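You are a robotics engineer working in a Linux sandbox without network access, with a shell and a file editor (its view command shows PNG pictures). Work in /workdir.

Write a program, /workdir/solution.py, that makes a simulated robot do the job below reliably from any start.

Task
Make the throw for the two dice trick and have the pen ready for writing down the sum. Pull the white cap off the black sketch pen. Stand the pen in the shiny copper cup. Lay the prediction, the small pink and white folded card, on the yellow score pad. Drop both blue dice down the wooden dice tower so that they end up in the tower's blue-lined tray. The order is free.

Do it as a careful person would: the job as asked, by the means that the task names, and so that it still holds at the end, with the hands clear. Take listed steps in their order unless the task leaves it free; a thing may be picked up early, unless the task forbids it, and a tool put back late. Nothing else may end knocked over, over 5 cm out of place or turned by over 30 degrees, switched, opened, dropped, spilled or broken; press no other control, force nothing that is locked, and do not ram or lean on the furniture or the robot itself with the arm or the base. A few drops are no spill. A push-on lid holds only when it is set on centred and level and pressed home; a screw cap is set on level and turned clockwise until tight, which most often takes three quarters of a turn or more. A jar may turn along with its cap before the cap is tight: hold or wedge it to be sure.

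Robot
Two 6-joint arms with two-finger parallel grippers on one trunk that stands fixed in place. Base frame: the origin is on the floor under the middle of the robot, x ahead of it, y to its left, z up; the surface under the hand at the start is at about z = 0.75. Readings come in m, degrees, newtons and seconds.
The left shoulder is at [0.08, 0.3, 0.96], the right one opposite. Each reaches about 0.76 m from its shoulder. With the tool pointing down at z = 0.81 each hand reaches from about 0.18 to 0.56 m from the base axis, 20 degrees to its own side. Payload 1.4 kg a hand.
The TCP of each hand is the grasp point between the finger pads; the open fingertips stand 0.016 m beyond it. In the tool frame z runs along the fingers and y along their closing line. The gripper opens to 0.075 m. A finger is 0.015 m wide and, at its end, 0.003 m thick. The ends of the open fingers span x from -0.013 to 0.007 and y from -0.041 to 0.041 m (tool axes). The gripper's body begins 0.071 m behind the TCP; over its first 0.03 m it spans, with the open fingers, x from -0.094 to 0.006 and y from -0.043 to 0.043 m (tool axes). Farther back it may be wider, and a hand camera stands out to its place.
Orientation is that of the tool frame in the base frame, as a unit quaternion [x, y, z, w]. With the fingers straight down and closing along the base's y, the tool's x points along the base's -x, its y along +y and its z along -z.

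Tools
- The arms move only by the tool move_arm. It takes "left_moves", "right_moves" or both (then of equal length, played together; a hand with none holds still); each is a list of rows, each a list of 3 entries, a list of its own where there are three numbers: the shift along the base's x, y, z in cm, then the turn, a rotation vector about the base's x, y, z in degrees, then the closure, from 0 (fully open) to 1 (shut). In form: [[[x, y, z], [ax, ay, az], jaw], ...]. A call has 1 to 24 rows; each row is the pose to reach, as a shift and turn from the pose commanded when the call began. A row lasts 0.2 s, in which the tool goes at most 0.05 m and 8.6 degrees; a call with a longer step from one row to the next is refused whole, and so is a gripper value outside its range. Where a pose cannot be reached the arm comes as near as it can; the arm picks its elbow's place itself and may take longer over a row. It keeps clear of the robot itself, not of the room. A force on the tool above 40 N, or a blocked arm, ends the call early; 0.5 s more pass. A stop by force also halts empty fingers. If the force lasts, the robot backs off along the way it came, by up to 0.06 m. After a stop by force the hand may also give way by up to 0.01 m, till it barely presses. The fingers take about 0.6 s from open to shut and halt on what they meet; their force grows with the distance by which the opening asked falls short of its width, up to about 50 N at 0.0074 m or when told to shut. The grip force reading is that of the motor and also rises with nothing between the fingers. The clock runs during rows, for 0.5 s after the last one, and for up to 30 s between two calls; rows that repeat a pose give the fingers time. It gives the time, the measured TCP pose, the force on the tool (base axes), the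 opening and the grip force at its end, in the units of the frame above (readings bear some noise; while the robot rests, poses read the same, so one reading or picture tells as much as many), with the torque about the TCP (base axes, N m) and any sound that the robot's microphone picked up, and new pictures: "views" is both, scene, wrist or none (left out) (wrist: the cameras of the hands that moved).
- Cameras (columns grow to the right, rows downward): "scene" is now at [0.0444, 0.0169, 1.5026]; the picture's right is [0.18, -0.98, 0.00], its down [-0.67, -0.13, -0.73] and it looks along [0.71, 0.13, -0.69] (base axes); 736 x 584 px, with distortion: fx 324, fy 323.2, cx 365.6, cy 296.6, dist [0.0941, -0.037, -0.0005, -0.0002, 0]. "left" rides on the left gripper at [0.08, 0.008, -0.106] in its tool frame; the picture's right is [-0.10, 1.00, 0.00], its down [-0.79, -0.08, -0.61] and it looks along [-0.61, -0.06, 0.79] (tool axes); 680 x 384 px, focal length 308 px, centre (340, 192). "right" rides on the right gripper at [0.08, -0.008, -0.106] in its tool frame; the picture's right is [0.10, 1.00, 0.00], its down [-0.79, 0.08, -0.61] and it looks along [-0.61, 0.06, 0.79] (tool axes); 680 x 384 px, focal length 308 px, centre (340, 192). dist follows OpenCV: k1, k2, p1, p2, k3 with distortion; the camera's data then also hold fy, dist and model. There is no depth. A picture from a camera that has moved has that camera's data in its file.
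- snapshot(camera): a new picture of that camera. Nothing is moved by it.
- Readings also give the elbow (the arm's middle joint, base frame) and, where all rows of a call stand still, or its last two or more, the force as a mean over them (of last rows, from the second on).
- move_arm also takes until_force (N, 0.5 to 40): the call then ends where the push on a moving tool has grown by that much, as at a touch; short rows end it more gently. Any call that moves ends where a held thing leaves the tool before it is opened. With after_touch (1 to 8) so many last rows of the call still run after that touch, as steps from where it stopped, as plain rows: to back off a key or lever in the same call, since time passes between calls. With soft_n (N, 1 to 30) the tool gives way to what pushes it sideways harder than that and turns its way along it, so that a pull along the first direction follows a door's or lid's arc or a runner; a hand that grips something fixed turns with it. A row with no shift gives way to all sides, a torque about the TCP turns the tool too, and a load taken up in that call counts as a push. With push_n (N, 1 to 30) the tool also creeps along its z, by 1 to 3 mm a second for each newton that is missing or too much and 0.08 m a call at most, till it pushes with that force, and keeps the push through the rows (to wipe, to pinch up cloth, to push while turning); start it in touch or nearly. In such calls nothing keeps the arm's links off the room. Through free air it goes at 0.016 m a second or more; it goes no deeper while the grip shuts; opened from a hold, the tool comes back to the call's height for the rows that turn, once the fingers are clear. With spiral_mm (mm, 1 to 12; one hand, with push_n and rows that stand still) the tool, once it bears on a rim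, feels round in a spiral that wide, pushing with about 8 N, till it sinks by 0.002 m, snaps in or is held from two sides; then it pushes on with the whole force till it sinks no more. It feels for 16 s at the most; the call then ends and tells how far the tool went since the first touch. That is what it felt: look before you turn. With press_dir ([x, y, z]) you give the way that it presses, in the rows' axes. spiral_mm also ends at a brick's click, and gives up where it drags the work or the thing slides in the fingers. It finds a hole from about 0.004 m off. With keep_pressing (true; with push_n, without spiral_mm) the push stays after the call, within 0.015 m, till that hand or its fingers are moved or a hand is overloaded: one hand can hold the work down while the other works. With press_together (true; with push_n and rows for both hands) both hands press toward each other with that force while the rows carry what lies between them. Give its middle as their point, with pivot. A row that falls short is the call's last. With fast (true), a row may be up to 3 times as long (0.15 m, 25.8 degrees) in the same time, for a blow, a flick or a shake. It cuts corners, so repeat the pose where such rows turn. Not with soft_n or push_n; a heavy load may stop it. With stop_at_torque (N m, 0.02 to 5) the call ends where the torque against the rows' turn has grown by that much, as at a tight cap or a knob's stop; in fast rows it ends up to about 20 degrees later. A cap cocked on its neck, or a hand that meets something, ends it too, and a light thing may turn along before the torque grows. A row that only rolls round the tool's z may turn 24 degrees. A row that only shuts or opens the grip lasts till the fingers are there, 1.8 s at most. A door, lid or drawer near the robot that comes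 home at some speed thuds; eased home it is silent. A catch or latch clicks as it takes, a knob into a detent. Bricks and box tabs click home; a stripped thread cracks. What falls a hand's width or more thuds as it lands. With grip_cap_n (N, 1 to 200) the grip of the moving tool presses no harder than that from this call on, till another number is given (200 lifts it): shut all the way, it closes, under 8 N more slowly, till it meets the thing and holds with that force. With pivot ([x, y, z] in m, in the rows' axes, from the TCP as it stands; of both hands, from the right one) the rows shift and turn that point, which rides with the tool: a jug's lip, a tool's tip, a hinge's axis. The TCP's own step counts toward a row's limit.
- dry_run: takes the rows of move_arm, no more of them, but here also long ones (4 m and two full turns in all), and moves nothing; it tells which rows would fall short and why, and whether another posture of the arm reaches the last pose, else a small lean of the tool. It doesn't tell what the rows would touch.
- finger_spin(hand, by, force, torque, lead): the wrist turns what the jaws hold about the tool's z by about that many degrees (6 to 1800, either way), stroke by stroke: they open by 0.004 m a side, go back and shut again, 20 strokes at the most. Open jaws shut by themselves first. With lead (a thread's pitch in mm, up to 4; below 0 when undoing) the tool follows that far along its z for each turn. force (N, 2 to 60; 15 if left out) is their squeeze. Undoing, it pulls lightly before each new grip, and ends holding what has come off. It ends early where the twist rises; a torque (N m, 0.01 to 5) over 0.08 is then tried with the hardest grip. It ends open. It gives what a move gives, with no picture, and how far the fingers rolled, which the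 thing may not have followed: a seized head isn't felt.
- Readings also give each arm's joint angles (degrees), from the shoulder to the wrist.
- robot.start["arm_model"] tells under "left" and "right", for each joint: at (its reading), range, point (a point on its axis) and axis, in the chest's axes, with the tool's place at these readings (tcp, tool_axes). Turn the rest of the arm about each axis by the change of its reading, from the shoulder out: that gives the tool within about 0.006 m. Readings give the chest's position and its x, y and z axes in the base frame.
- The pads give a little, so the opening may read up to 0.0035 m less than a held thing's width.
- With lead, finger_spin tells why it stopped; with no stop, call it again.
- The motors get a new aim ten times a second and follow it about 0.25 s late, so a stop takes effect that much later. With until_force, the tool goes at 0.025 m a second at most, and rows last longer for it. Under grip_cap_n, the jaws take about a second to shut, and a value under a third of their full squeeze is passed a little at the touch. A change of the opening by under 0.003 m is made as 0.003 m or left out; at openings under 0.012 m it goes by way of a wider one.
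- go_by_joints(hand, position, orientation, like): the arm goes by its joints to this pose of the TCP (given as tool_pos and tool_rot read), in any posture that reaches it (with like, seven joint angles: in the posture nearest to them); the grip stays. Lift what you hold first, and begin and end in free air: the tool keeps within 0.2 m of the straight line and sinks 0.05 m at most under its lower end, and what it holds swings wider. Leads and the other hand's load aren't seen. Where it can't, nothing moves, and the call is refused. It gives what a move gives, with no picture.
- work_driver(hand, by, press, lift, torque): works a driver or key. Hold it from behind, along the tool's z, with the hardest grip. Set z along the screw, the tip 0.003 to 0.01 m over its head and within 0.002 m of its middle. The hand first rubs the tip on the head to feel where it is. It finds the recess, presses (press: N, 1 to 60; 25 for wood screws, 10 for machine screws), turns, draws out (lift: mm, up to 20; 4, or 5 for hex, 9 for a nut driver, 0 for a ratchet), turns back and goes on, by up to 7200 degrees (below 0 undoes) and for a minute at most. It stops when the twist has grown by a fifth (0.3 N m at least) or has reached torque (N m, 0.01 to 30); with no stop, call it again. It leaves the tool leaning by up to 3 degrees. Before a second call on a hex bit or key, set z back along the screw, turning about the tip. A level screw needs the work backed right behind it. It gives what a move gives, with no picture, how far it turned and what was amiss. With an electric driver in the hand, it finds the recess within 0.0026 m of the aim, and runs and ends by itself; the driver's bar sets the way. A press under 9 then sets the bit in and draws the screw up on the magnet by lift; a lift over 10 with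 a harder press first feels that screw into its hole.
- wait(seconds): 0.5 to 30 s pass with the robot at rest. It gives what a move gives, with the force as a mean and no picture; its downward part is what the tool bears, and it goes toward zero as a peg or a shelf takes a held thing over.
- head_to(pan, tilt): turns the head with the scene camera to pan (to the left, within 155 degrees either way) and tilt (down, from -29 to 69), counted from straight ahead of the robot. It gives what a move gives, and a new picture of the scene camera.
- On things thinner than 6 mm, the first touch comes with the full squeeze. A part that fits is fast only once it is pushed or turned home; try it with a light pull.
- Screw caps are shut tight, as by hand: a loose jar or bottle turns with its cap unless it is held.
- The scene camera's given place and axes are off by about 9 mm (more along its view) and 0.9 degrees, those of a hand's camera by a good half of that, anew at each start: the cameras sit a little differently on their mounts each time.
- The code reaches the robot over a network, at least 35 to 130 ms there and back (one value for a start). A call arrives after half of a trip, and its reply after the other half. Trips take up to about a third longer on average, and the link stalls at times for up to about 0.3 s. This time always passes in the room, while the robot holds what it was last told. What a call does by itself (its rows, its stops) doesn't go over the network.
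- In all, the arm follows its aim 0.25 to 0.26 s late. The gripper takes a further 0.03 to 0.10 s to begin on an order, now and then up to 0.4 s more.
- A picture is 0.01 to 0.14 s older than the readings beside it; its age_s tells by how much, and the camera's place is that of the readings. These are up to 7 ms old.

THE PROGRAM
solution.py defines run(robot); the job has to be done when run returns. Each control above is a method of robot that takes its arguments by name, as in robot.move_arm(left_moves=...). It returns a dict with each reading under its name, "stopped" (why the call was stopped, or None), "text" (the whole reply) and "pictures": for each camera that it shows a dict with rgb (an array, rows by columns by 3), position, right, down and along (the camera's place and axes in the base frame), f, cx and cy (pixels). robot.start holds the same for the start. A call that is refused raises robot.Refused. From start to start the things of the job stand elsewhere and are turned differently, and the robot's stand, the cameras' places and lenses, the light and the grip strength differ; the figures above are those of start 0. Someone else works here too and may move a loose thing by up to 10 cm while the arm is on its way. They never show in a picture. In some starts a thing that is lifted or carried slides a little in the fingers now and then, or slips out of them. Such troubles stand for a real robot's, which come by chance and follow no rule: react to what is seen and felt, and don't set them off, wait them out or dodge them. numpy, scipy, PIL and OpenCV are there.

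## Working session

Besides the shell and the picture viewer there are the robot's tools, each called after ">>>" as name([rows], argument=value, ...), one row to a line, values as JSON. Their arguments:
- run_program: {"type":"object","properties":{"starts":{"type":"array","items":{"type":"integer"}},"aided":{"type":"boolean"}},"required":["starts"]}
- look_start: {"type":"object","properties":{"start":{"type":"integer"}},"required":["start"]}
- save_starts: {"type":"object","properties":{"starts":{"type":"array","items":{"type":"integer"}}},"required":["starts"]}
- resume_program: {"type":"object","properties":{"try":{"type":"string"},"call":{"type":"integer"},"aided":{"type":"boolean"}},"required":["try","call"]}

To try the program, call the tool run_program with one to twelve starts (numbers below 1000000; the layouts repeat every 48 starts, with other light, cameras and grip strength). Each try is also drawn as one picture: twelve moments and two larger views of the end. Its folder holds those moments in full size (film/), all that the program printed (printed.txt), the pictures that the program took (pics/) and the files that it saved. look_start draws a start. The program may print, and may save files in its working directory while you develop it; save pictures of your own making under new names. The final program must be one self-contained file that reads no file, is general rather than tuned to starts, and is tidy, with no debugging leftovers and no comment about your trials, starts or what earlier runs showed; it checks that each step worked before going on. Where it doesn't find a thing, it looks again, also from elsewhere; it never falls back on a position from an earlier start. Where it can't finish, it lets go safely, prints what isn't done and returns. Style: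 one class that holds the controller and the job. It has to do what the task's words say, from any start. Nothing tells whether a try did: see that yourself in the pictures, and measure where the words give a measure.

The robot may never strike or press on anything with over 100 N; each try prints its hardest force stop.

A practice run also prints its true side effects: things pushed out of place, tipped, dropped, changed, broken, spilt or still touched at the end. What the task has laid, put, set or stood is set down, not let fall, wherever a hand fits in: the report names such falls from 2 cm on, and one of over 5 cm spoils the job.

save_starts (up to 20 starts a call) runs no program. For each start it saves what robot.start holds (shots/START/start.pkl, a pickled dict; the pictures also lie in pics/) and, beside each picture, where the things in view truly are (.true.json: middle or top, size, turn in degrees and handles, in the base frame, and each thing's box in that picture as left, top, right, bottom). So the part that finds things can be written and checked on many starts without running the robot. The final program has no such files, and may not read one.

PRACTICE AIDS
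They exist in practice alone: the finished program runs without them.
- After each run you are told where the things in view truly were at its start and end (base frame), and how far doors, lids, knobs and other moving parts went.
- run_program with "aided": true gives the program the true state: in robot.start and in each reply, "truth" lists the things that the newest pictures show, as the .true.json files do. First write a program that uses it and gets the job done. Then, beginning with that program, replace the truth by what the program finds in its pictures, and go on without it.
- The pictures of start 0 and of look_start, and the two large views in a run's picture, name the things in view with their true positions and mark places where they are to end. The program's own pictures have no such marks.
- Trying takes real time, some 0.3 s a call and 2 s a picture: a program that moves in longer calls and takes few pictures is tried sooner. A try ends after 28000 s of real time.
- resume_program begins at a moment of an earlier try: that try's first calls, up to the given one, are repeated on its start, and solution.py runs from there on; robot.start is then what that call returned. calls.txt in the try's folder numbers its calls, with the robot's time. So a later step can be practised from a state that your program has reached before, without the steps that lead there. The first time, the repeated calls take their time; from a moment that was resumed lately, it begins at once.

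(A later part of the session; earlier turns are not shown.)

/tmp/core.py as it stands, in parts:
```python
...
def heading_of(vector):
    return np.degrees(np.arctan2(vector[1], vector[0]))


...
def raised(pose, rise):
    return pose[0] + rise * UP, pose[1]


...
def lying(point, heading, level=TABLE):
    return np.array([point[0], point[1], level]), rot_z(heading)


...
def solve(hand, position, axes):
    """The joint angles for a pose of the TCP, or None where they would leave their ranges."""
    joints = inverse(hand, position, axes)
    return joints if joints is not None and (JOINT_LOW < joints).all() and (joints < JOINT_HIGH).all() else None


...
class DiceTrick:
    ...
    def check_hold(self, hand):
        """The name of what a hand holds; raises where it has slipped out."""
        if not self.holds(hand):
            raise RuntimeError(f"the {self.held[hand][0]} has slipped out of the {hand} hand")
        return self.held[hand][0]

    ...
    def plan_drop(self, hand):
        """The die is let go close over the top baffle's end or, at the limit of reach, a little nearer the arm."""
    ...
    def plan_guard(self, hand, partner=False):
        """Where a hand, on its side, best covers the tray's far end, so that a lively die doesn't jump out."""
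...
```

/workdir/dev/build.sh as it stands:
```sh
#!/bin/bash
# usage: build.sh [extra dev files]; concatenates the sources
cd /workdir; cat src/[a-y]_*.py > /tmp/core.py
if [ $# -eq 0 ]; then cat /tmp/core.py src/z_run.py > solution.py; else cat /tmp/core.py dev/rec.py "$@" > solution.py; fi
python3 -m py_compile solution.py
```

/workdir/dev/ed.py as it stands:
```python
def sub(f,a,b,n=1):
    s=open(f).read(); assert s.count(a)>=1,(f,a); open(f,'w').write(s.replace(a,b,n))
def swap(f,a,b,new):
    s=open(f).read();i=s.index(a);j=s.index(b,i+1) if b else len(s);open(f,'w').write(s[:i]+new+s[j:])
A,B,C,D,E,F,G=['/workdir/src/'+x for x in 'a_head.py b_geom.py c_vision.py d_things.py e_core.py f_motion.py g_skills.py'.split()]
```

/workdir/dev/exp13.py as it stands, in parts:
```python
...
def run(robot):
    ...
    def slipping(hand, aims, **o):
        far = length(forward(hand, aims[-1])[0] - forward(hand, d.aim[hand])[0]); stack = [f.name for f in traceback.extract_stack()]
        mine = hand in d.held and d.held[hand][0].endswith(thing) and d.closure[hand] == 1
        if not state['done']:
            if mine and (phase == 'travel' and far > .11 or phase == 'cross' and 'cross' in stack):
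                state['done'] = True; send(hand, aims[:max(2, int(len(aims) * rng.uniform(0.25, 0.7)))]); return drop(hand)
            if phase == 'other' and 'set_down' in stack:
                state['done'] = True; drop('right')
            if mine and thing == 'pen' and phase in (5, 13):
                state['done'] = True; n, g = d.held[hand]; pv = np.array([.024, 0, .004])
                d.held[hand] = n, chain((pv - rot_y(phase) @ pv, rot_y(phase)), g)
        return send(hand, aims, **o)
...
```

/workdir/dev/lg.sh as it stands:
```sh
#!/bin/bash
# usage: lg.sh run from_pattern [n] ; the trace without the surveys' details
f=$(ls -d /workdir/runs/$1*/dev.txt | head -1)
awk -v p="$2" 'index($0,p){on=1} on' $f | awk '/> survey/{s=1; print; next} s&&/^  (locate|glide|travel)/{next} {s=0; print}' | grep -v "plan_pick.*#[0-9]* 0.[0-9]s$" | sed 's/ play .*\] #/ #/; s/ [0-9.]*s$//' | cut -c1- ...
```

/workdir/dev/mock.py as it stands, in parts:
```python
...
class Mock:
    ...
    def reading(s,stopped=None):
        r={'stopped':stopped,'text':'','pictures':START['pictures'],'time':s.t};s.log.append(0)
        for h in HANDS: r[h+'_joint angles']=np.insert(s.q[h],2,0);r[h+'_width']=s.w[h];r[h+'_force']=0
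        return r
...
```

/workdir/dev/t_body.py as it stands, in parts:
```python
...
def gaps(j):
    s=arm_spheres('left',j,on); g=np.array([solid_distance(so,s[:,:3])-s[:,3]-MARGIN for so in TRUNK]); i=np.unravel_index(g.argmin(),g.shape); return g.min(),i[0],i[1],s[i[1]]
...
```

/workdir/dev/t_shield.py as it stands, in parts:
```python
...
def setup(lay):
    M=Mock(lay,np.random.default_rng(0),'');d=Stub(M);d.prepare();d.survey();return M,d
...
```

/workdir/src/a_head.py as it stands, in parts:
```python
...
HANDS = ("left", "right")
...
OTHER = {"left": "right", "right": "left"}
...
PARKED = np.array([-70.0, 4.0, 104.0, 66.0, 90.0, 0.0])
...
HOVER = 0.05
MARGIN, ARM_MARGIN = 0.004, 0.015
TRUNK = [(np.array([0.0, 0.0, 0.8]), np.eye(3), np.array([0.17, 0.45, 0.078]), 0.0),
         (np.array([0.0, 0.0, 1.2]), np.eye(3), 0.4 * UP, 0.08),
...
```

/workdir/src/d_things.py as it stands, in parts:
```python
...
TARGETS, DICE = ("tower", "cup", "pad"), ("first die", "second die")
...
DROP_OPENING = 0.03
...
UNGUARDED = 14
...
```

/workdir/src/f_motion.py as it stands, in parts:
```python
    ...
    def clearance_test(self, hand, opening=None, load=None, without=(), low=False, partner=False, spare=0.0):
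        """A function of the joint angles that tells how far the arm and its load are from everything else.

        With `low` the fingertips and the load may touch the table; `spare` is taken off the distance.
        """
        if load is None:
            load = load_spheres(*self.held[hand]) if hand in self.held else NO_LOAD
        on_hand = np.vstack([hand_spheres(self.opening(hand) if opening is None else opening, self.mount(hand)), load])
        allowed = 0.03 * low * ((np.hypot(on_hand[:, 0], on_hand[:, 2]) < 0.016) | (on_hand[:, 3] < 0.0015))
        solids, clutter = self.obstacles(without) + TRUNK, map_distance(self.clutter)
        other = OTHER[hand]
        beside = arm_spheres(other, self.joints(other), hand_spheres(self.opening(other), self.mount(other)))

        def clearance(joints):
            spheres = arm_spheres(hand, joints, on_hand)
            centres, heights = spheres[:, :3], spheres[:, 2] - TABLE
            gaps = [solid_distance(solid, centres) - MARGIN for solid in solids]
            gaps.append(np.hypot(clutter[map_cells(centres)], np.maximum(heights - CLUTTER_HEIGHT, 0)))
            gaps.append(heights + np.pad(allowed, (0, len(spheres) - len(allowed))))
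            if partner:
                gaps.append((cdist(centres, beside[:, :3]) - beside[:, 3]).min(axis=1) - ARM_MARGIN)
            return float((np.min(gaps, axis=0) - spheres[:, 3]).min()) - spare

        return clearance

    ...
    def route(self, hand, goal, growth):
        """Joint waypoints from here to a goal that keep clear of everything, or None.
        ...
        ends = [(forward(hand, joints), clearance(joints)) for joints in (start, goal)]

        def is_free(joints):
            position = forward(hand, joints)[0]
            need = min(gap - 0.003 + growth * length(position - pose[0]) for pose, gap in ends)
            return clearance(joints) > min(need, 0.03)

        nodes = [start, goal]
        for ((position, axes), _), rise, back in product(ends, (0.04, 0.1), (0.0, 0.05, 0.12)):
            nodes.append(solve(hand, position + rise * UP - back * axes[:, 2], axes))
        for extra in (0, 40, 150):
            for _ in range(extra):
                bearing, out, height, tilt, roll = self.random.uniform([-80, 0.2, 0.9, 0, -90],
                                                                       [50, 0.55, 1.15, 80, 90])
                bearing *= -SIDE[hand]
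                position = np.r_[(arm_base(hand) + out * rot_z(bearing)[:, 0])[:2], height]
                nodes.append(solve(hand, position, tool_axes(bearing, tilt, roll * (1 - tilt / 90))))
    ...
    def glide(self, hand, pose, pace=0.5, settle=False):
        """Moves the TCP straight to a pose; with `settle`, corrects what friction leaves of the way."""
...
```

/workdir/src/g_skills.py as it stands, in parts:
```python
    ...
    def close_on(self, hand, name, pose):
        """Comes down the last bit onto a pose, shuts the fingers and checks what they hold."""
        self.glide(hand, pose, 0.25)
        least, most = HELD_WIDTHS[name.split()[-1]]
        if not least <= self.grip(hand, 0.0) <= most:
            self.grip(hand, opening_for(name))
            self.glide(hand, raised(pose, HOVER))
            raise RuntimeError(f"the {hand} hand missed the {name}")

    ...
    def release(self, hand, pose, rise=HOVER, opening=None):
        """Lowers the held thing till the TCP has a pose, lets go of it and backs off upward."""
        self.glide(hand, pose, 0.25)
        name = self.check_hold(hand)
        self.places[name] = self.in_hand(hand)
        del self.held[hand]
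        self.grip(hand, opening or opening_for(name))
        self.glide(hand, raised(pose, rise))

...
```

```bash
cd /workdir; cat > dev/t_g5.py <<'EOF'
import sys
A3=sys.argv[1:];sys.argv=['x','[]','l'];sys.path.insert(0,'/workdir/dev');exec(open('/workdir/dev/t_shield.py').read().split("if __name__=='__main__':\n  rng")[0])
for lay in eval(A3[0]):
    M,d=setup(lay)
    for n in DICE: d.places.pop(n)
    for h in HANDS:
        for o in HANDS: M.q[o]=PARKED.copy()
        d.reading=M.reading()
        drop,dp=d.plan_drop(OTHER[h])
        if not np.isfinite(drop): continue
        c0=d.plan_guard(h)[0]
        if not np.isfinite(c0): continue
        M.q[OTHER[h]]=solve(OTHER[h],*raised(dp,.012));M.w[OTHER[h]]=.017;M.w[h]=DROP_OPENING;d.reading=M.reading()
        R=[]
        for ARM_MARGIN in (0,.015):
            c,p=d.plan_guard(h,True);R.append(round(c,1))
            g=solve(h,*raised(p,.03));cl=d.clearance_test(h,partner=True)
            R+=[round(cl(g)*1e3),''.join('A' if d.route(h,g,.25) else 'b' if d.route(h,g,.05) else '-' for _ in range(3))]
        print(lay,h,round(drop,1),round(c0,1),*R)
EOF
python3 dev/t_g5.py "[4,5,7,12,15,18,19]"; cat dev/t_shield.py | head -30
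```

```text
4 left 1.7 9.6 9.6 17 --- 9.9 7 bbb
4 right 8.2 2.4 2.4 38 AAA 2.4 38 AAA
5 left 2.1 1.9 1.9 38 AAA 1.9 38 AAA
7 left 2.9 1.9 1.9 31 --- 2.1 20 ---
7 right 7.8 1.9 1.9 38 AAA 1.9 38 AAA
12 left 1.3 5.0 5.0 36 AAA 5.0 21 ---
12 right 8.7 2.7 2.7 38 AAA 2.7 38 AAA
15 left 4.7 4.8 7.2 4 --- 8.0 3 ---
15 right 4.9 1.9 1.9 38 AAA 1.9 38 AAA
18 left 2.0 1.9 1.9 38 AAA 1.9 25 ---
19 left 1.8 1.9 1.9 38 AAA 1.9 38 AAA
19 right 15.0 2.0 2.4 17 --- 5.4 9 ---
import sys,os,pickle
ARG=sys.argv[1:];sys.argv=['x','0','0']; exec(open('/workdir/dev/mock.py').read().split("if __name__=='__main__':\n  mode")[0])
import dsim3
from scipy.spatial import ConvexHull
PAR=[(.72,.45),(.8,.1)]
if not os.path.exists('/tmp/ex2.pkl'):
    D=[]
    for e,mu in PAR:
        ex=dsim3.exits(2500,e,mu);end,TR=dsim3.run(ex,e,mu,trace=True);out=~np.isnan(end[0][:,0]);T={}
        for i,p in TR:
            for a,b in zip(i[out[i]],p[out[i]]):
                if abs(b[0])<.066 and b[1]>-.145: T.setdefault(a,[]).append(b)
        D.append((ex,[np.array(t) for t in T.values()],end))
    pickle.dump(D,open('/tmp/ex2.pkl','wb'))
D=pickle.load(open('/tmp/ex2.pkl','rb'))
TRJ=[t for d in D for t in d[1][:150]];PT=np.vstack(TRJ);ID=np.repeat(np.arange(len(TRJ)),[len(t) for t in TRJ]);k=PT[:,2]>.024;PT,ID=PT[k],ID[k]
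def solids(opening):
    tip=[(6,0,15.5),(6,3,15.5),(-4,0,15),(-4,3,15)];waist=[(6,0,-10),(6,7,-10),(-22,0,-10),(-22,5,-10)];root=[(4,0,-70),(4,16,-70),(-85,0,-70),(-85,16,-70)]
    S=[(np.array(p)/1e3+[0,opening/2,0])*[1,s,1] for s in(1,-1) for p in(tip+waist,waist+root)]
    return S+[box((-.094,-.043,-.101),(.006,.043,-.071)),np.vstack([ring(.03,-.1),ring(.03,-.19)])+[-.044,0,0]]
SD={}
def sdf(opening):
    if opening not in SD:
        lo=np.array([-.13,-.09,-.22]);cell=.002;P=np.stack(np.meshgrid(*[np.arange(a,b,cell) for a,b in zip(lo,(.04,.09,.05))],indexing='ij'),-1).astype(np.float32)
        G=np.full(P.shape[:3],9,np.float32);GR=np.zeros(P.shape,np.float32)
        for s in solids(opening):
            eq=ConvexHull(s).equations.astype(np.float32);eq=np.unique(eq.round(5),axis=0);g=np.full(G.shape,-9,np.float32);gr=np.zeros_like(GR)
            for q in eq: d=P@q[:3]+q[3]-.001;m=d>g;g[m]=d[m];gr[m]=q[:3]
            m=g<G;G[m]=g[m];GR[m]=gr[m]
        SD[opening]=G,GR,lo,cell
```

```bash
cd /workdir; grep -l "no free way" runs/*/printed.txt | head -20; grep -h "Setback" runs/03[5-9]*/printed.txt runs/04*/printed.txt | sort | uniq -c | sort -rn; sed -n 30,80p dev/t_shield.py | grep -n "def setup" -A8
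```

```text
runs/015_start3/printed.txt
      7 Setback: the first die is nowhere to be seen
      6 Setback: no hand can take the pen
      4 Setback: the left hand missed the cap
      4 Setback: the card has been moved
      2 Setback: the first die has been moved
      1 Setback: the right arm was stopped: stopped in row 1 (right hand): the force on the tool changed by as much as was asked; the commanded pose now lies on the row's line, as far along as the tool got
      1 Setback: the left arm was stopped: out of reach
      1 Setback: the left arm was stopped: injected slip
      1 Setback: the first die has slipped out of the left hand
      1 Setback: the card is not where it was seen
13:def setup(lay):
14-    M=Mock(lay,np.random.default_rng(0),'');d=Stub(M);d.prepare();d.survey();return M,d
15-if __name__=='__main__':
16-  rng=np.random.default_rng(0)
17-  for lay in eval(ARG[0]):
18-    M,d=setup(lay);T=d.places['tower']
19-    for n in DICE: d.places.pop(n)
20-    drop={h:d.plan_drop(h)[0] for h in HANDS};h='left' if ARG[1]=='l' else 'right'
21-    if not np.isfinite(drop[HANDS[h=='left']]): print(lay,'no drop');continue
```

```bash
cd /workdir; for s in 4 7 12; do python3 dev/mock.py $s $((s+1)) x; done & (for s in 15 18 5; do python3 dev/mock.py $s $((s+1)) x; done); wait; for r in runs/0[34]*_start{9607,9655,9615,9663,9604,9652,9618,9666}; do [ -f $r/dev.txt ] && { echo $r; grep -A3 "plan_guard.*True\|> drop_die" $r/dev.txt | grep "drop_die\|plan_guard" | head -3| cut -c1-120; }; done
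```

```text
15 ok 241s  
4 ok 264s  
7 ok 262s  
12 ok 313s {'tower#2': 1} {'the left arm finds no free way': 1}
18 ok 450s  {'the left arm finds no free way': 3}
5 ok 256s  
runs/034_start9607
runs/037_start9655
  > drop_die right #32
  > drop_die left #70
runs/037_start9663
  > drop_die left #31
  > drop_die left #68
runs/034_start9604
runs/037_start9652
  > drop_die left #33
  > drop_die left #69
```

```bash
cd /workdir; cat > /tmp/e2.py <<'EOF'
exec(open('/workdir/dev/ed.py').read())
import glob
def where(t):
    r=[f for f in glob.glob('/workdir/src/*.py') if t in open(f).read()]; assert len(r)==1,(t,r); return r[0]
sub(A,'MARGIN, ARM_MARGIN = 0.004, 0.015\n','MARGIN, WIDE_BERTH = 0.004, 0.03\n')
t='''            if partner:
                gaps.append((cdist(centres, beside[:, :3]) - beside[:, 3]).min(axis=1) - ARM_MARGIN)
            return float((np.min(gaps, axis=0) - spheres[:, 3]).min()) - spare
'''
sub(where(t),t,'''            apart = (cdist(centres, beside[:, :3]) - beside[:, 3] - spheres[:, 3:]).min() if partner else np.inf
            return min((np.min(gaps, axis=0) - spheres[:, 3]).min(), apart, 2 * apart - WIDE_BERTH) - spare
''')
t='''        With `low` the fingertips and the load may touch the table; `spare` is taken off the distance.
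'''
sub(where(t),t,'''        With `low` the fingertips and the load may touch the table; `spare` is taken off the distance. With `partner`
        the other arm counts too, and as nearer than it is where it comes close.
''')
t='min(need, 0.03)'
sub(where(t),t,'min(need, WIDE_BERTH)')
t='product(ends, (0.04, 0.1), (0.0, 0.05, 0.12))'
sub(where(t),t,'product(ends, (0.005, 0.04, 0.1), (0.0, 0.05, 0.12, 0.2))')
EOF
python3 /tmp/e2.py; dev/build.sh; sed -i 's/for ARM_MARGIN in (0,.015)/for _ in (0,)/' dev/t_g5.py; time python3 dev/t_g5.py "range(20)"
```

```text
0 left 3.4 1.9 1.9 33 AAA
2 right 11.2 1.9 1.9 12 AAA
3 left 1.6 1.9 1.9 38 AAA
4 left 1.7 9.6 9.9 7 AAA
4 right 8.2 2.4 2.4 38 AAA
5 left 2.1 1.9 1.9 38 AAA
6 right 8.2 1.9 1.9 30 AAA
7 left 2.9 1.9 1.9 31 AAA
7 right 7.8 1.9 1.9 38 AAA
8 left 2.6 10.5 10.5 31 AAA
9 left 1.5 1.9 1.9 38 AAA
10 left 1.4 1.9 1.9 38 AAA
12 left 1.3 5.0 5.0 36 AAA
12 right 8.7 2.7 2.7 38 AAA
13 left 2.5 10.2 10.2 41 AAA
14 left 2.1 4.0 4.0 38 AAA
15 left 4.7 4.8 7.7 7 AAA
15 right 4.9 1.9 1.9 38 AAA
16 left 1.9 1.9 1.9 38 AAA
17 right 15.2 2.4 2.4 37 AAA
18 left 2.0 1.9 1.9 38 AAA
19 left 1.8 1.9 1.9 38 AAA
19 right 15.0 2.0 5.3 18 ---
real	2m0.028s
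user	2m7.901s
sys	0m2.927s
```

```bash
cd /workdir; cat > dev/t_g6.py <<'EOF'
import sys
A3=sys.argv[1:];sys.argv=['x','[]','l'];sys.path.insert(0,'/workdir/dev');exec(open('/workdir/dev/t_shield.py').read().split("if __name__=='__main__':\n  rng")[0])
for seed in eval(A3[0]):
    rng=np.random.default_rng(seed);M,d=setup(8)
    T=lying((rng.uniform(.47,.68),rng.uniform(-.38,-.07)),rng.uniform(-180,30));d.places={'tower':T}
    costs={h:d.plan_drop(h)[0]+2*min(d.plan_guard(OTHER[h])[0],UNGUARDED) for h in HANDS};dh=min(costs,key=costs.get);h=OTHER[dh]
    drop,dp=d.plan_drop(dh)
    if dp is None: print(seed,'nodrop');continue
    M.q[dh]=solve(dh,*raised(dp,.012));M.w[dh]=.017;M.w[h]=DROP_OPENING;d.reading=M.reading()
    c,p=d.plan_guard(h,True)
    if p is None: print(seed,(T[0][:2]*1e3).round(),round(heading_of(T[1][:,0])),'no guard',round(d.plan_guard(h)[0],1));continue
    g=solve(h,*raised(p,.03));cl=d.clearance_test(h,partner=True)
    R=lambda hh,g:''.join('A' if d.route(hh,g,.25) else 'b' if d.route(hh,g,.05) else '-' for _ in range(2))
    r=R(h,g);gaps=[round(cl(solve(h,*raised(p,z)))*1e3) for z in(0,.03,.04)]
    M.q[dh]=solve(dh,*raised(dp,HOVER));M.q[h]=solve(h,*raised(p,.04));d.reading=M.reading()
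    r2=R('left',PARKED);M.q['left']=PARKED.copy();d.reading=M.reading();r3=R('right',PARKED)
    if r+r2+r3!='AAAAAA': print(seed,(T[0][:2]*1e3).round(),round(heading_of(T[1][:,0])),dh,round(drop,1),round(c,1),gaps,r,r2,r3,flush=True)
EOF
(python3 dev/t_g6.py "range(0,40)" > /tmp/g6a.txt &  python3 dev/t_g6.py "range(40,80)" > /tmp/g6b.txt; wait); cat /tmp/g6a.txt /tmp/g6b.txt
```

```text
9 [ 653. -291.] -53 no guard inf
10 [ 671. -316.] -6 no guard inf
14 [ 645. -268.] -32 no guard inf
17 [ 647. -330.] -63 no guard inf
31 [ 660. -359.] -39 no guard inf
46 [ 660. -356.] -123 no guard inf
56 [ 622. -375.] 26 no guard inf
67 [ 557. -341.] -72 no guard inf
72 [ 646. -378.] -131 no guard inf
74 [ 658. -219.] -38 no guard inf
79 [ 663. -358.] 14 no guard inf
```

```bash
cd /workdir; cat > /tmp/e3.py <<'EOF'
exec(open('/workdir/dev/ed.py').read())
sub(G,'''        name = self.check_hold(hand)
        self.delivered["tower"] += 1
''','''        self.glide(hand, pose, 0.25)
        name = self.check_hold(hand)
        self.delivered["tower"] += 1
''')
s=open('/workdir/dev/exp13.py').read()
s=s[s.index('def run'):].replace("phase in (5, 13)","isinstance(phase, float)")
open('/workdir/dev/exp17.py','w').write("CASES = {4803: ('pen', 0.0, 'pen'), 9650: ('pen', 0.0, 'pen'), 14431: ('pen', 0.0, 'pen'), 23: ('pen', 0.0, 'pen'),\n 4805: ('pen', -12.0, 'pen'), 4809: ('pen', -20.0, 'pen'), 4810: ('pen', 6.0, 'pen'), 4813: ('pen', -6.0, 'pen')}\n"+s)
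EOF
python3 /tmp/e3.py; dev/build.sh dev/exp17.py
```

```text
(no output)
```

>>> run_program(starts=[4803,9650,14431,23,4805,4809,4810,4813])

```text
start 4803: the program ran to its end; ended at 191 s after 72 calls; force stops 0; side effects: none; picture: runs/046_start4803/film.png
truly, at the start (base frame, m): black sketch pen middle [0.395, 0.094, 0.755], turned -85.0 degrees; copper cup top [0.444, 0.274, 0.754], turned -100.0 degrees; folded card middle [0.53, 0.216, 0.75], turned -170.0 degrees; score pad middle [0.664, 0.194, 0.754], turned 114.0 degrees; blue die middle [0.427, -0.042, 0.759], turned -93.0 degrees; dice tower middle [0.546, -0.247, 0.865], turned -133.0 degrees; blue die middle [0.56, 0.069, 0.759], turned -114.0 degrees; conjuring cup middle [0.444, 0.274, 0.79], turned -100.0 degrees; folded card leaf middle [0.529, 0.223, 0.764], turned to 0.3 degrees (shut -50.0, open 120.0); pen cap middle [0.39, 0.151, 0.755], turned -85.0 degrees; dice drawer middle [0.479, 0.55, 0.643], slid to 0.0 (shut 0.0, open 0.3); paper drawer middle [0.479, -0.55, 0.643], slid to 0.0 (shut 0.0, open 0.3); white die middle [0.585, 0.645, 0.758], turned -40.0 degrees
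truly, at the end (base frame, m): black sketch pen middle [0.445, 0.275, 0.818], turned 99.0 degrees; folded card middle [0.53, 0.216, 0.75], turned -170.0 degrees; score pad middle [0.664, 0.194, 0.754], turned 114.0 degrees; blue die middle [0.427, -0.042, 0.759], turned -93.0 degrees; dice tower middle [0.546, -0.247, 0.865], turned -133.0 degrees; blue die middle [0.56, 0.069, 0.759], turned -114.0 degrees; dice tray middle [0.395, 0.735, 0.769], turned -88.0 degrees; conjuring cup middle [0.444, 0.274, 0.79], turned -100.0 degrees
truly, parts that move: folded card leaf turns from -50 (shut) to 120 (open) degrees: 0.3 at the start, 0.3 to 0.3 on the way, 0.3 at the end; dice drawer slides from 0 (shut) to 300 (open) mm: 0 at the start, 0 to 0 on the way, 0 at the end; paper drawer slides from 0 (shut) to 300 (open) mm: 0 at the start, 0 to 0 on the way, 0 at the end; card box tongue turns from 0 (shut) to 95 (open) degrees: -7 at the start, -7 to -7 on the way, -7 at the end; card box flap turns from 0 (shut) to 90 (open) degrees: 37 at the start, 37 to 37 on the way, 37 at the end
Done: the cap off the pen and the pen in the cup

start 9650: the program ran to its end; ended at 198 s after 75 calls; force stops 0; side effects: none; picture: runs/046_start9650/film.png
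truly, at the start (base frame, m): black sketch pen middle [0.395, 0.044, 0.755], turned -85.0 degrees; folded card middle [0.425, 0.267, 0.75], turned -114.0 degrees; score pad middle [0.587, 0.186, 0.754], turned 137.0 degrees; blue die middle [0.475, -0.095, 0.759], turned 178.0 degrees; dice tower middle [0.617, -0.331, 0.865], turned 26.0 degrees; blue die middle [0.597, -0.015, 0.759], turned 23.0 degrees; folded card leaf middle [0.419, 0.27, 0.764], turned to 0.3 degrees (shut -50.0, open 120.0); conjuring cup middle [0.347, 0.203, 0.79], turned 158.0 degrees; pen cap middle [0.39, 0.101, 0.755], turned -85.0 degrees; dice drawer middle [0.479, 0.5, 0.643], slid to 0.0 (shut 0.0, open 0.3); white die middle [0.585, 0.595, 0.758], turned -40.0 degrees; white die middle [0.55, 0.65, 0.758], turned -78.0 degrees; dice tray middle [0.395, 0.685, 0.769], turned -88.0 degrees; white die middle [0.615, 0.65, 0.758], turned -110.0 degrees
truly, at the end (base frame, m): black sketch pen middle [0.351, 0.228, 0.815], turned 82.0 degrees; folded card middle [0.425, 0.267, 0.75], turned -114.0 degrees; score pad middle [0.587, 0.186, 0.754], turned 137.0 degrees; blue die middle [0.475, -0.095, 0.759], turned 178.0 degrees; dice tower middle [0.617, -0.331, 0.865], turned 26.0 degrees; blue die middle [0.597, -0.015, 0.759], turned 23.0 degrees; dice tray middle [0.395, 0.685, 0.769], turned -88.0 degrees; folded card leaf middle [0.419, 0.27, 0.764], turned to 0.3 degrees (shut -50.0, open 120.0); conjuring cup middle [0.347, 0.203, 0.79], turned 158.0 degrees; white die middle [0.55, 0.65, 0.758], turned -78.0 degrees; dice drawer middle [0.479, 0.5, 0.643], slid to 0.0 (shut 0.0, open 0.3)
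truly, parts that move: folded card leaf turns from -50 (shut) to 120 (open) degrees: 0.3 at the start, 0.3 to 0.3 on the way, 0.3 at the end; dice drawer slides from 0 (shut) to 300 (open) mm: 0 at the start, 0 to 0 on the way, 0 at the end; card box tongue turns from 0 (shut) to 95 (open) degrees: -7 at the start, -7 to -7 on the way, -7 at the end; card box flap turns from 0 (shut) to 90 (open) degrees: 37 at the start, 37 to 37 on the way, 37 at the end; paper drawer slides from 0 (shut) to 300 (open) mm: 0 at the start, 0 to 0 on the way, 0 at the end
Done: the cap off the pen and the pen in the cup

start 14431: the program ran to its end; ended at 201 s after 79 calls; force stops 0; side effects: none; picture: runs/046_start14431/film.png
truly, at the start (base frame, m): black sketch pen middle [0.395, 0.044, 0.755], turned -85.0 degrees; folded card middle [0.502, 0.285, 0.75], turned 42.0 degrees; score pad middle [0.595, 0.157, 0.754], turned -85.0 degrees; blue die middle [0.519, -0.141, 0.759], turned -136.0 degrees; dice tower middle [0.641, -0.325, 0.865], turned 69.0 degrees; blue die middle [0.662, -0.037, 0.759], turned -177.0 degrees; conjuring cup middle [0.416, 0.213, 0.79], turned 168.0 degrees; folded card leaf middle [0.507, 0.279, 0.764], turned to 0.3 degrees (shut -50.0, open 120.0); pen cap middle [0.39, 0.101, 0.755], turned -85.0 degrees; dice drawer middle [0.479, 0.5, 0.643], slid to 0.0 (shut 0.0, open 0.3); white die middle [0.585, 0.595, 0.758], turned -40.0 degrees; white die middle [0.55, 0.65, 0.758], turned -78.0 degrees; dice tray middle [0.395, 0.685, 0.769], turned -88.0 degrees; white die middle [0.615, 0.65, 0.758], turned -110.0 degrees
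truly, at the end (base frame, m): black sketch pen middle [0.413, 0.215, 0.818], turned -122.0 degrees; folded card middle [0.502, 0.285, 0.75], turned 42.0 degrees; score pad middle [0.595, 0.157, 0.754], turned -85.0 degrees; blue die middle [0.519, -0.141, 0.759], turned -136.0 degrees; dice tower middle [0.641, -0.325, 0.865], turned 69.0 degrees; blue die middle [0.662, -0.037, 0.759], turned -177.0 degrees; dice tray middle [0.395, 0.685, 0.769], turned -88.0 degrees; white die middle [0.55, 0.65, 0.758], turned -78.0 degrees; dice drawer middle [0.479, 0.5, 0.643], slid to 0.0 (shut 0.0, open 0.3); conjuring cup middle [0.416, 0.213, 0.79], turned 168.0 degrees
truly, parts that move: folded card leaf turns from -50 (shut) to 120 (open) degrees: 0.3 at the start, 0.3 to 0.3 on the way, 0.3 at the end; dice drawer slides from 0 (shut) to 300 (open) mm: 0 at the start, 0 to 0 on the way, 0 at the end; card box tongue turns from 0 (shut) to 95 (open) degrees: -7 at the start, -7 to -7 on the way, -7 at the end; card box flap turns from 0 (shut) to 90 (open) degrees: 37 at the start, 37 to 37 on the way, 37 at the end; paper drawer slides from 0 (shut) to 300 (open) mm: 0 at the start, 0 to 0 on the way, 0 at the end
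Done: the cap off the pen and the pen in the cup

start 23: the program ran to its end; ended at 190 s after 74 calls; force stops 0; side effects: none; picture: runs/046_start23/film.png
truly, at the start (base frame, m): black sketch pen middle [0.445, 0.094, 0.755], turned -85.0 degrees; folded card middle [0.56, 0.214, 0.75], turned -59.0 degrees; score pad middle [0.727, 0.138, 0.754], turned -64.0 degrees; blue die middle [0.523, 0.093, 0.759], turned 160.0 degrees; dice tower middle [0.712, -0.231, 0.865], turned 103.0 degrees; blue die middle [0.674, -0.043, 0.759], turned -135.0 degrees; conjuring cup middle [0.429, 0.264, 0.79], turned 3.0 degrees; pen cap middle [0.44, 0.151, 0.755], turned -85.0 degrees; folded card leaf middle [0.553, 0.211, 0.764], turned to 0.3 degrees (shut -50.0, open 120.0); paper drawer middle [0.529, -0.55, 0.643], slid to 0.0 (shut 0.0, open 0.3); dice drawer middle [0.529, 0.55, 0.643], slid to 0.0 (shut 0.0, open 0.3); white die middle [0.635, 0.645, 0.758], turned -40.0 degrees
truly, at the end (base frame, m): black sketch pen middle [0.427, 0.265, 0.818], turned -118.0 degrees; folded card middle [0.56, 0.214, 0.75], turned -59.0 degrees; score pad middle [0.727, 0.138, 0.754], turned -64.0 degrees; blue die middle [0.523, 0.093, 0.759], turned 160.0 degrees; dice tower middle [0.712, -0.231, 0.865], turned 103.0 degrees; blue die middle [0.674, -0.043, 0.759], turned -135.0 degrees; dice tray middle [0.445, 0.735, 0.769], turned -88.0 degrees; conjuring cup middle [0.429, 0.264, 0.79], turned 3.0 degrees
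truly, parts that move: folded card leaf turns from -50 (shut) to 120 (open) degrees: 0.3 at the start, 0.3 to 0.3 on the way, 0.3 at the end; paper drawer slides from 0 (shut) to 300 (open) mm: 0 at the start, 0 to 0 on the way, 0 at the end; dice drawer slides from 0 (shut) to 300 (open) mm: 0 at the start, 0 to 0 on the way, 0 at the end; card box tongue turns from 0 (shut) to 95 (open) degrees: -7 at the start, -7 to -7 on the way, -7 at the end
Done: the cap off the pen and the pen in the cup

start 4805: the program ran to its end; ended at 212 s after 80 calls; force stops 0; side effects: none; picture: runs/046_start4805/film.png
truly, at the start (base frame, m): black sketch pen middle [0.395, 0.044, 0.755], turned -85.0 degrees; folded card middle [0.49, 0.09, 0.75], turned -155.0 degrees; score pad middle [0.635, 0.203, 0.754], turned 90.0 degrees; blue die middle [0.458, -0.056, 0.759], turned 126.0 degrees; dice tower middle [0.601, -0.247, 0.865], turned -107.0 degrees; blue die middle [0.653, -0.044, 0.759], turned -161.0 degrees; conjuring cup middle [0.389, 0.186, 0.79], turned 121.0 degrees; pen cap middle [0.39, 0.101, 0.755], turned -85.0 degrees; folded card leaf middle [0.487, 0.096, 0.764], turned to 0.3 degrees (shut -50.0, open 120.0); dice drawer middle [0.479, 0.5, 0.643], slid to 0.0 (shut 0.0, open 0.3); white die middle [0.585, 0.595, 0.758], turned -40.0 degrees; paper drawer middle [0.479, -0.6, 0.643], slid to 0.0 (shut 0.0, open 0.3); white die middle [0.55, 0.65, 0.758], turned -78.0 degrees; dice tray middle [0.395, 0.685, 0.769], turned -88.0 degrees; white die middle [0.615, 0.65, 0.758], turned -110.0 degrees
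truly, at the end (base frame, m): black sketch pen middle [0.382, 0.208, 0.814], turned 95.0 degrees; copper cup top [0.389, 0.186, 0.754], turned 121.0 degrees; folded card middle [0.49, 0.09, 0.75], turned -155.0 degrees; score pad middle [0.635, 0.203, 0.754], turned 90.0 degrees; blue die middle [0.458, -0.056, 0.759], turned 126.0 degrees; dice tower middle [0.601, -0.247, 0.865], turned -107.0 degrees; blue die middle [0.653, -0.044, 0.759], turned -161.0 degrees; dice tray middle [0.395, 0.685, 0.769], turned -88.0 degrees; white die middle [0.55, 0.65, 0.758], turned -78.0 degrees; dice drawer middle [0.479, 0.5, 0.643], slid to 0.0 (shut 0.0, open 0.3)
truly, parts that move: folded card leaf turns from -50 (shut) to 120 (open) degrees: 0.3 at the start, 0.3 to 0.3 on the way, 0.3 at the end; dice drawer slides from 0 (shut) to 300 (open) mm: 0 at the start, 0 to 0 on the way, 0 at the end; paper drawer slides from 0 (shut) to 300 (open) mm: 0 at the start, 0 to 0 on the way, 0 at the end; card box tongue turns from 0 (shut) to 95 (open) degrees: -7 at the start, -7 to -7 on the way, -7 at the end; card box flap turns from 0 (shut) to 90 (open) degrees: 37 at the start, 37 to 37 on the way, 37 at the end
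Done: the cap off the pen and the pen in the cup

start 4809: the program ran to its end; ended at 198 s after 75 calls; force stops 0; side effects: none; picture: runs/046_start4809/film.png
truly, at the start (base frame, m): black sketch pen middle [0.345, 0.144, 0.755], turned -85.0 degrees; folded card middle [0.457, 0.293, 0.75], turned -50.0 degrees; score pad middle [0.654, 0.107, 0.754], turned 137.0 degrees; blue die middle [0.459, 0.159, 0.759], turned 101.0 degrees; dice tower middle [0.503, -0.29, 0.865], turned -136.0 degrees; blue die middle [0.502, 0.05, 0.759], turned -105.0 degrees; folded card leaf middle [0.452, 0.289, 0.764], turned to 0.3 degrees (shut -50.0, open 120.0); conjuring cup middle [0.301, 0.359, 0.79], turned 77.0 degrees; pen cap middle [0.34, 0.201, 0.755], turned -85.0 degrees; paper drawer middle [0.429, -0.5, 0.643], slid to 0.0 (shut 0.0, open 0.3)
truly, at the end (base frame, m): black sketch pen middle [0.296, 0.337, 0.813], turned -105.0 degrees; folded card middle [0.457, 0.293, 0.75], turned -50.0 degrees; score pad middle [0.654, 0.107, 0.754], turned 137.0 degrees; blue die middle [0.459, 0.159, 0.759], turned 101.0 degrees; dice tower middle [0.503, -0.29, 0.865], turned -136.0 degrees; blue die middle [0.502, 0.05, 0.759], turned -105.0 degrees; conjuring cup middle [0.301, 0.359, 0.79], turned 77.0 degrees; dice tray middle [0.345, 0.785, 0.769], turned -88.0 degrees; dice drawer middle [0.429, 0.6, 0.643], slid to 0.0 (shut 0.0, open 0.3); coin middle [0.46, -0.75, 0.751], turned -90.0 degrees; paper drawer middle [0.429, -0.5, 0.643], slid to 0.0 (shut 0.0, open 0.3); coin middle [0.485, -0.722, 0.751], turned -10.0 degrees; folded card leaf middle [0.452, 0.289, 0.764], turned to 0.3 degrees (shut -50.0, open 120.0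); white die middle [0.5, 0.75, 0.758], turned -78.0 degrees; white die middle [0.535, 0.695, 0.758], turned -40.0 degrees
truly, parts that move: folded card leaf turns from -50 (shut) to 120 (open) degrees: 0.3 at the start, 0.3 to 0.3 on the way, 0.3 at the end; paper drawer slides from 0 (shut) to 300 (open) mm: 0 at the start, 0 to 0 on the way, 0 at the end; dice drawer slides from 0 (shut) to 300 (open) mm: 0 at the start, 0 to 0 on the way, 0 at the end; card box tongue turns from 0 (shut) to 95 (open) degrees: -7 at the start, -7 to -7 on the way, -7 at the end; card box flap turns from 0 (shut) to 90 (open) degrees: 37 at the start, 37 to 37 on the way, 37 at the end; card box right tab turns from 90 (shut) to 95 (open) degrees: 80 at the start, 80 to 80 on the way, 80 at the end
Done: the cap off the pen and the pen in the cup

start 4810: the program ran to its end; ended at 220 s after 84 calls; force stops 0; side effects: none; picture: runs/046_start4810/film.png
truly, at the start (base frame, m): black sketch pen middle [0.345, 0.094, 0.755], turned -85.0 degrees; folded card middle [0.496, 0.291, 0.75], turned -71.0 degrees; score pad middle [0.538, 0.067, 0.754], turned -72.0 degrees; blue die middle [0.398, -0.063, 0.759], turned -93.0 degrees; dice tower middle [0.513, -0.266, 0.865], turned -128.0 degrees; blue die middle [0.657, 0.02, 0.759], turned 118.0 degrees; conjuring cup middle [0.304, 0.322, 0.79], turned 8.0 degrees; folded card leaf middle [0.489, 0.289, 0.764], turned to 0.3 degrees (shut -50.0, open 120.0); pen cap middle [0.34, 0.151, 0.755], turned -85.0 degrees; dice drawer middle [0.429, 0.55, 0.643], slid to 0.0 (shut 0.0, open 0.3); white die middle [0.535, 0.645, 0.758], turned -40.0 degrees; card box tongue middle [0.794, -0.236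, 0.769], turned to -7.0 degrees (shut 0.0, open 95.0); card box flap middle [0.793, -0.235, 0.758], turned to 37.0 degrees (shut 0.0, open 90.0); card box middle [0.824, -0.277, 0.76], turned -144.0 degrees
truly, at the end (base frame, m): black sketch pen middle [0.303, 0.325, 0.818], turned 120.0 degrees; folded card middle [0.496, 0.291, 0.75], turned -71.0 degrees; score pad middle [0.538, 0.067, 0.754], turned -72.0 degrees; blue die middle [0.398, -0.063, 0.759], turned -93.0 degrees; dice tower middle [0.513, -0.266, 0.865], turned -128.0 degrees; blue die middle [0.657, 0.02, 0.759], turned 118.0 degrees; conjuring cup middle [0.304, 0.322, 0.79], turned 8.0 degrees; dice tray middle [0.345, 0.735, 0.769], turned -88.0 degrees; dice drawer middle [0.429, 0.55, 0.643], slid to 0.0 (shut 0.0, open 0.3); paper drawer middle [0.429, -0.55, 0.643], slid to 0.0 (shut 0.0, open 0.3); white die middle [0.5, 0.7, 0.758], turned -78.0 degrees; white die middle [0.535, 0.645, 0.758], turned -40.0 degrees; coin middle [0.46, -0.8, 0.751], turned -90.0 degrees; coin middle [0.485, -0.772, 0.751], turned -10.0 degrees
truly, parts that move: folded card leaf turns from -50 (shut) to 120 (open) degrees: 0.3 at the start, 0.3 to 0.3 on the way, 0.3 at the end; dice drawer slides from 0 (shut) to 300 (open) mm: 0 at the start, 0 to 0 on the way, 0 at the end; card box tongue turns from 0 (shut) to 95 (open) degrees: -7 at the start, -7 to -7 on the way, -7 at the end; card box flap turns from 0 (shut) to 90 (open) degrees: 37 at the start, 37 to 37 on the way, 37 at the end; paper drawer slides from 0 (shut) to 300 (open) mm: 0 at the start, 0 to 0 on the way, 0 at the end
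Done: the cap off the pen and the pen in the cup

start 4813: the program ran to its end; ended at 213 s after 80 calls; force stops 0; side effects: none; picture: runs/046_start4813/film.png
truly, at the start (base frame, m): black sketch pen middle [0.445, 0.044, 0.755], turned -85.0 degrees; copper cup top [0.359, 0.101, 0.754], turned -54.0 degrees; score pad middle [0.659, 0.034, 0.754], turned 6.0 degrees; blue die middle [0.599, -0.084, 0.759], turned 133.0 degrees; dice tower middle [0.615, -0.374, 0.865], turned -155.0 degrees; blue die middle [0.761, -0.121, 0.759], turned -137.0 degrees; conjuring cup middle [0.359, 0.101, 0.79], turned -54.0 degrees; pen cap middle [0.44, 0.101, 0.755], turned -85.0 degrees; folded card leaf middle [0.564, 0.168, 0.764], turned to 0.3 degrees (shut -50.0, open 120.0); dice drawer middle [0.529, 0.5, 0.643], slid to 0.0 (shut 0.0, open 0.3); white die middle [0.635, 0.595, 0.758], turned -40.0 degrees; dice tray middle [0.445, 0.685, 0.769], turned -88.0 degrees; paper drawer middle [0.529, -0.6, 0.643], slid to 0.0 (shut 0.0, open 0.3); white die middle [0.6, 0.65, 0.758], turned -78.0 degrees
truly, at the end (base frame, m): black sketch pen middle [0.376, 0.119, 0.815], turned -135.0 degrees; copper cup top [0.359, 0.101, 0.754], turned -54.0 degrees; score pad middle [0.659, 0.034, 0.754], turned 6.0 degrees; blue die middle [0.599, -0.084, 0.759], turned 133.0 degrees; dice tower middle [0.615, -0.374, 0.865], turned -155.0 degrees; blue die middle [0.761, -0.121, 0.759], turned -137.0 degrees; dice tray middle [0.445, 0.685, 0.769], turned -88.0 degrees
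truly, parts that move: folded card leaf turns from -50 (shut) to 120 (open) degrees: 0.3 at the start, 0.3 to 0.3 on the way, 0.3 at the end; dice drawer slides from 0 (shut) to 300 (open) mm: 0 at the start, 0 to 0 on the way, 0 at the end; paper drawer slides from 0 (shut) to 300 (open) mm: 0 at the start, 0 to 0 on the way, 0 at the end; card box tongue turns from 0 (shut) to 95 (open) degrees: -7 at the start, -7 to -7 on the way, -7 at the end
Done: the cap off the pen and the pen in the cup
```

```bash
cd /workdir; for r in runs/046_*; do echo -n "${r##*start}: "; grep "refit_held\|TROUBLE" $r/dev.txt | awk '{printf "%s %s | ", $4,$5}'; echo; done; dev/lg.sh 046_start4809 "> hold_out" 50;  dev/lg.sh 046_start4810 "> hold_out" 40
```

```text
14431: 1.5 #39 | 
23: 0.75 #36 | 
4803: 1.875 #38 | 
4805: 0 #38 | 
4809: 0 #39 | 
4810: 6.75 #41 | 0.375 #49 | 
4813: 4.875 #39 | 0.75 #47 | 
9650: 1.125 #39 | 
  > hold_out  #34
   plan_meeting pen [15, 0, 11]h0t60 -> [1.101,[370, -15, 811]h90t60]  #33
   travel right [370, -15, 811]h90t60 ->  err [-0.1, -0.1, -0.2] F [2.7, 2.8, -3.8] #34
   hand_view right True -> view35 #35
   > come_over cap [130, 0, 8]h-180t52 #36
    grip left 0.03 -> 0.0304  #36
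    travel left [368, 100, 848]h-90t52 ->  err [-1.8, 1.7, -1.4] F [-0.4, 0.3, 1.9] #38
    hand_view left True -> view39 #39
   refit_held view39 -> 0  #39
  > pull_cap [0.343, 0.203, 0.755] #40
   > take_from_right cap [130, 0, 8]h-180t52 #40
    glide left [368, 99, 823]h-90t52 ->  err [-0.9, 0.5, -1.0] F [1.1, -0.2, 2.0] #40
    > close_on left cap [368, 99, 808]h-90t52 #41
     glide left [368, 99, 808]h-90t52 0.25 ->  err [-0.8, 0.5, -1.6] F [0.7, 1.1, 1.2] #41
     grip left 0 -> 0.0049  #42
   glide left [368, 169, 807]h-90t52 0.2 ->  err [-0.9, 0.1, -1.5] F [-3.2, -1.2, 1.0] #43
   > set_down left [1080] #44
    travel left [398, 225, 818]h-80t52 ->  err [-0.4, 1.1, -0.7] F [-0.1, 0.9, 1.9] #44
    hand_view left True -> view45 #45
    glide left [398, 225, 783]h-80t52 ->  err [-0.0, 0.4, -0.4] F [-0.6, -0.7, -2.0] #48
    > release left [398, 225, 768]h-80t52 #49
     glide left [398, 225, 768]h-80t52 0.25 ->  err [-1.7, -0.2, -0.9] F [0.9, -0.2, 1.4] #49
     grip left 0.03 -> 0.0299  #50
     glide left [398, 225, 818]h-80t52 ->  err [0.2, 0.0, 0.2] F [0.0, -0.3, -1.8] #51
  > come_over barrel [97, 0, 8]h-180t55 #52
   grip left 0.036 -> 0.0359  #52
   travel left [365, 70, 852]h-89t54 ->  err [-1.0, -0.6, -1.8] F [1.1, 1.4, 1.4] #53
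   hand_view left True -> view54 #54
  > take_from_right barrel [97, 0, 8]h-180t55 #55
   glide left [366, 69, 827]h-89t54 ->  err [-1.2, -0.2, -0.9] F [0.5, 0.1, 1.7] #55
   > close_on left barrel [366, 69, 812]h-89t54 #56
    glide left [366, 69, 812]h-89t54 0.25 ->  err [-0.2, 0.8, -0.7] F [0.7, -0.1, 2.4] #56
    grip left 0 -> 0.006  #57
  grip right 0.036 -> 0.0356  #58
  glide right [367, -83, 852]h-269t60 ->  err [0.8, 0.5, 0.6] F [-1.8, 0.8, -1.7] #59
  > bring_to left cup  0.096 #60
   travel left [301, 353, 955]h-100t35 ->  err [-1.4, -0.2, -2.1] F [0.0, -0.2, 1.9] #62
   hand_view left True -> view63 #63
   locate cap [view63,view64] -> False [398, 216, 759]h100 q=0.00 #64
   locate cup [view63,view64] -> True [299, 359, 750]h0 q=0.92 #64
   glide left [299, 356, 955]h-100t35 ->  err [-0.2, -0.6, -0.8] F [1.6, -2.0, 1.0] #65
   glide left [299, 356, 871]h-100t35 ->  err [0.9, -0.6, 0.7] F [1.0, 0.2, -1.3] #67
   hand_view left False -> view68 #68
   locate cup [view68,view69] -> True [299, 357, 750]h0 q=0.92 #69
  > release left [299, 356, 859]h-100t35 0.096 #70
   glide left [299, 356, 859]h-100t35 0.25 ->  err [-0.5, 0.3, -1.1] F [-0.9, -1.4, 1.7] #70
   grip left 0.036 -> 0.0364  #71
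   glide left [299, 356, 955]h-100t35 ->  err [-0.9, 0.6, -0.9] F [0.4, -0.3, -2.8] #72
 > survey  #73
 standing_likeness view75 -> 0.6575  #75
  > hold_out  #36
   plan_meeting pen [19, 0, 14]h0t34 -> [1.67,[370, -61, 814]h90t34]  #35
   travel right [370, -61, 814]h90t34 ->  err [-0.2, -1.2, -2.4] F [3.0, 2.6, -2.5] #36
   hand_view right True -> view37 #37
   > come_over cap [130, 0, 8]h-180t52 #38
    grip left 0.03 -> 0.0305  #38
    travel left [368, 49, 844]h-90t52 ->  err [-1.0, 1.5, -2.2] F [3.2, 0.6, 1.1] #40
    hand_view left True -> view41 #41
   refit_held view41 -> 6.75  #41
   plan_meeting pen [18, 0, 14]h0t41 -> [1.67,[370, -62, 814]h-270t41]  #41
   travel right [370, -62, 814]h-270t41 ->  err [-0.4, -1.8, -1.5] F [1.3, 1.0, -0.6] #44
   hand_view right True -> view45 #45
   > come_over cap [130, 0, 8]h-180t52 #46
    grip left 0.03 -> 0.0305  #46
    travel left [369, 49, 846]h-90t52 ->  err [-1.3, 1.2, -2.0] F [-3.1, 0.5, 0.8] #48
    hand_view left True -> view49 #49
   refit_held view49 -> 0.375  #49
  > pull_cap [0.344, 0.153, 0.755] #50
   > take_from_right cap [130, 0, 8]h-180t52 #50
    glide left [369, 49, 821]h-90t52 ->  err [-0.7, 0.9, 0.0] F [-0.2, 1.0, 1.1] #50
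    > close_on left cap [369, 49, 806]h-90t52 #51
     glide left [369, 49, 806]h-90t52 0.25 ->  err [-1.8, 0.0, -0.5] F [-0.4, 1.0, 2.2] #51
     grip left 0 -> 0.0086  #52
   glide left [369, 119, 806]h-90t52 0.2 ->  err [-0.6, 1.5, -1.7] F [2.7, -1.3, -1.5] #53
   > set_down left [1080] #54
    travel left [415, 168, 818]h-0t52 ->  err [-0.8, 1.3, -1.6] F [-0.7, 0.1, 2.8] #54
    hand_view left True -> view55 #55
    glide left [415, 168, 783]h-0t52 ->  err [0.6, 1.0, 0.2] F [-1.0, 1.1, -2.1] #57
    > release left [415, 168, 768]h-0t52 #58
     glide left [415, 168, 768]h-0t52 0.25 ->  err [-2.3, 1.5, -2.4] F [-0.3, 0.2, 2.4] #58
     grip left 0.03 -> 0.0293  #59
     glide left [415, 168, 818]h-0t52 ->  err [1.1, -0.4, 0.4] F [-2.2, 1.1, -2.2] #60
  > come_over barrel [97, 0, 8]h-180t55 #61
   grip left 0.036 -> 0.0355  #61
   travel left [370, 21, 851]h-90t53 ->  err [-0.2, -0.1, -0.9] F [-4.4, 1.2, 1.3] #62
   hand_view left True -> view63 #63
  > take_from_right barrel [97, 0, 8]h-180t55 #64
   glide left [370, 20, 826]h-90t54 ->  err [0.7, -1.0, 1.3] F [0.2, -0.2, -1.5] #65
   > close_on left barrel [370, 20, 811]h-90t54 #66
    glide left [370, 20, 811]h-90t54 0.25 ->  err [-2.4, 0.3, -1.5] F [-0.8, 1.2, 2.3] #66
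```

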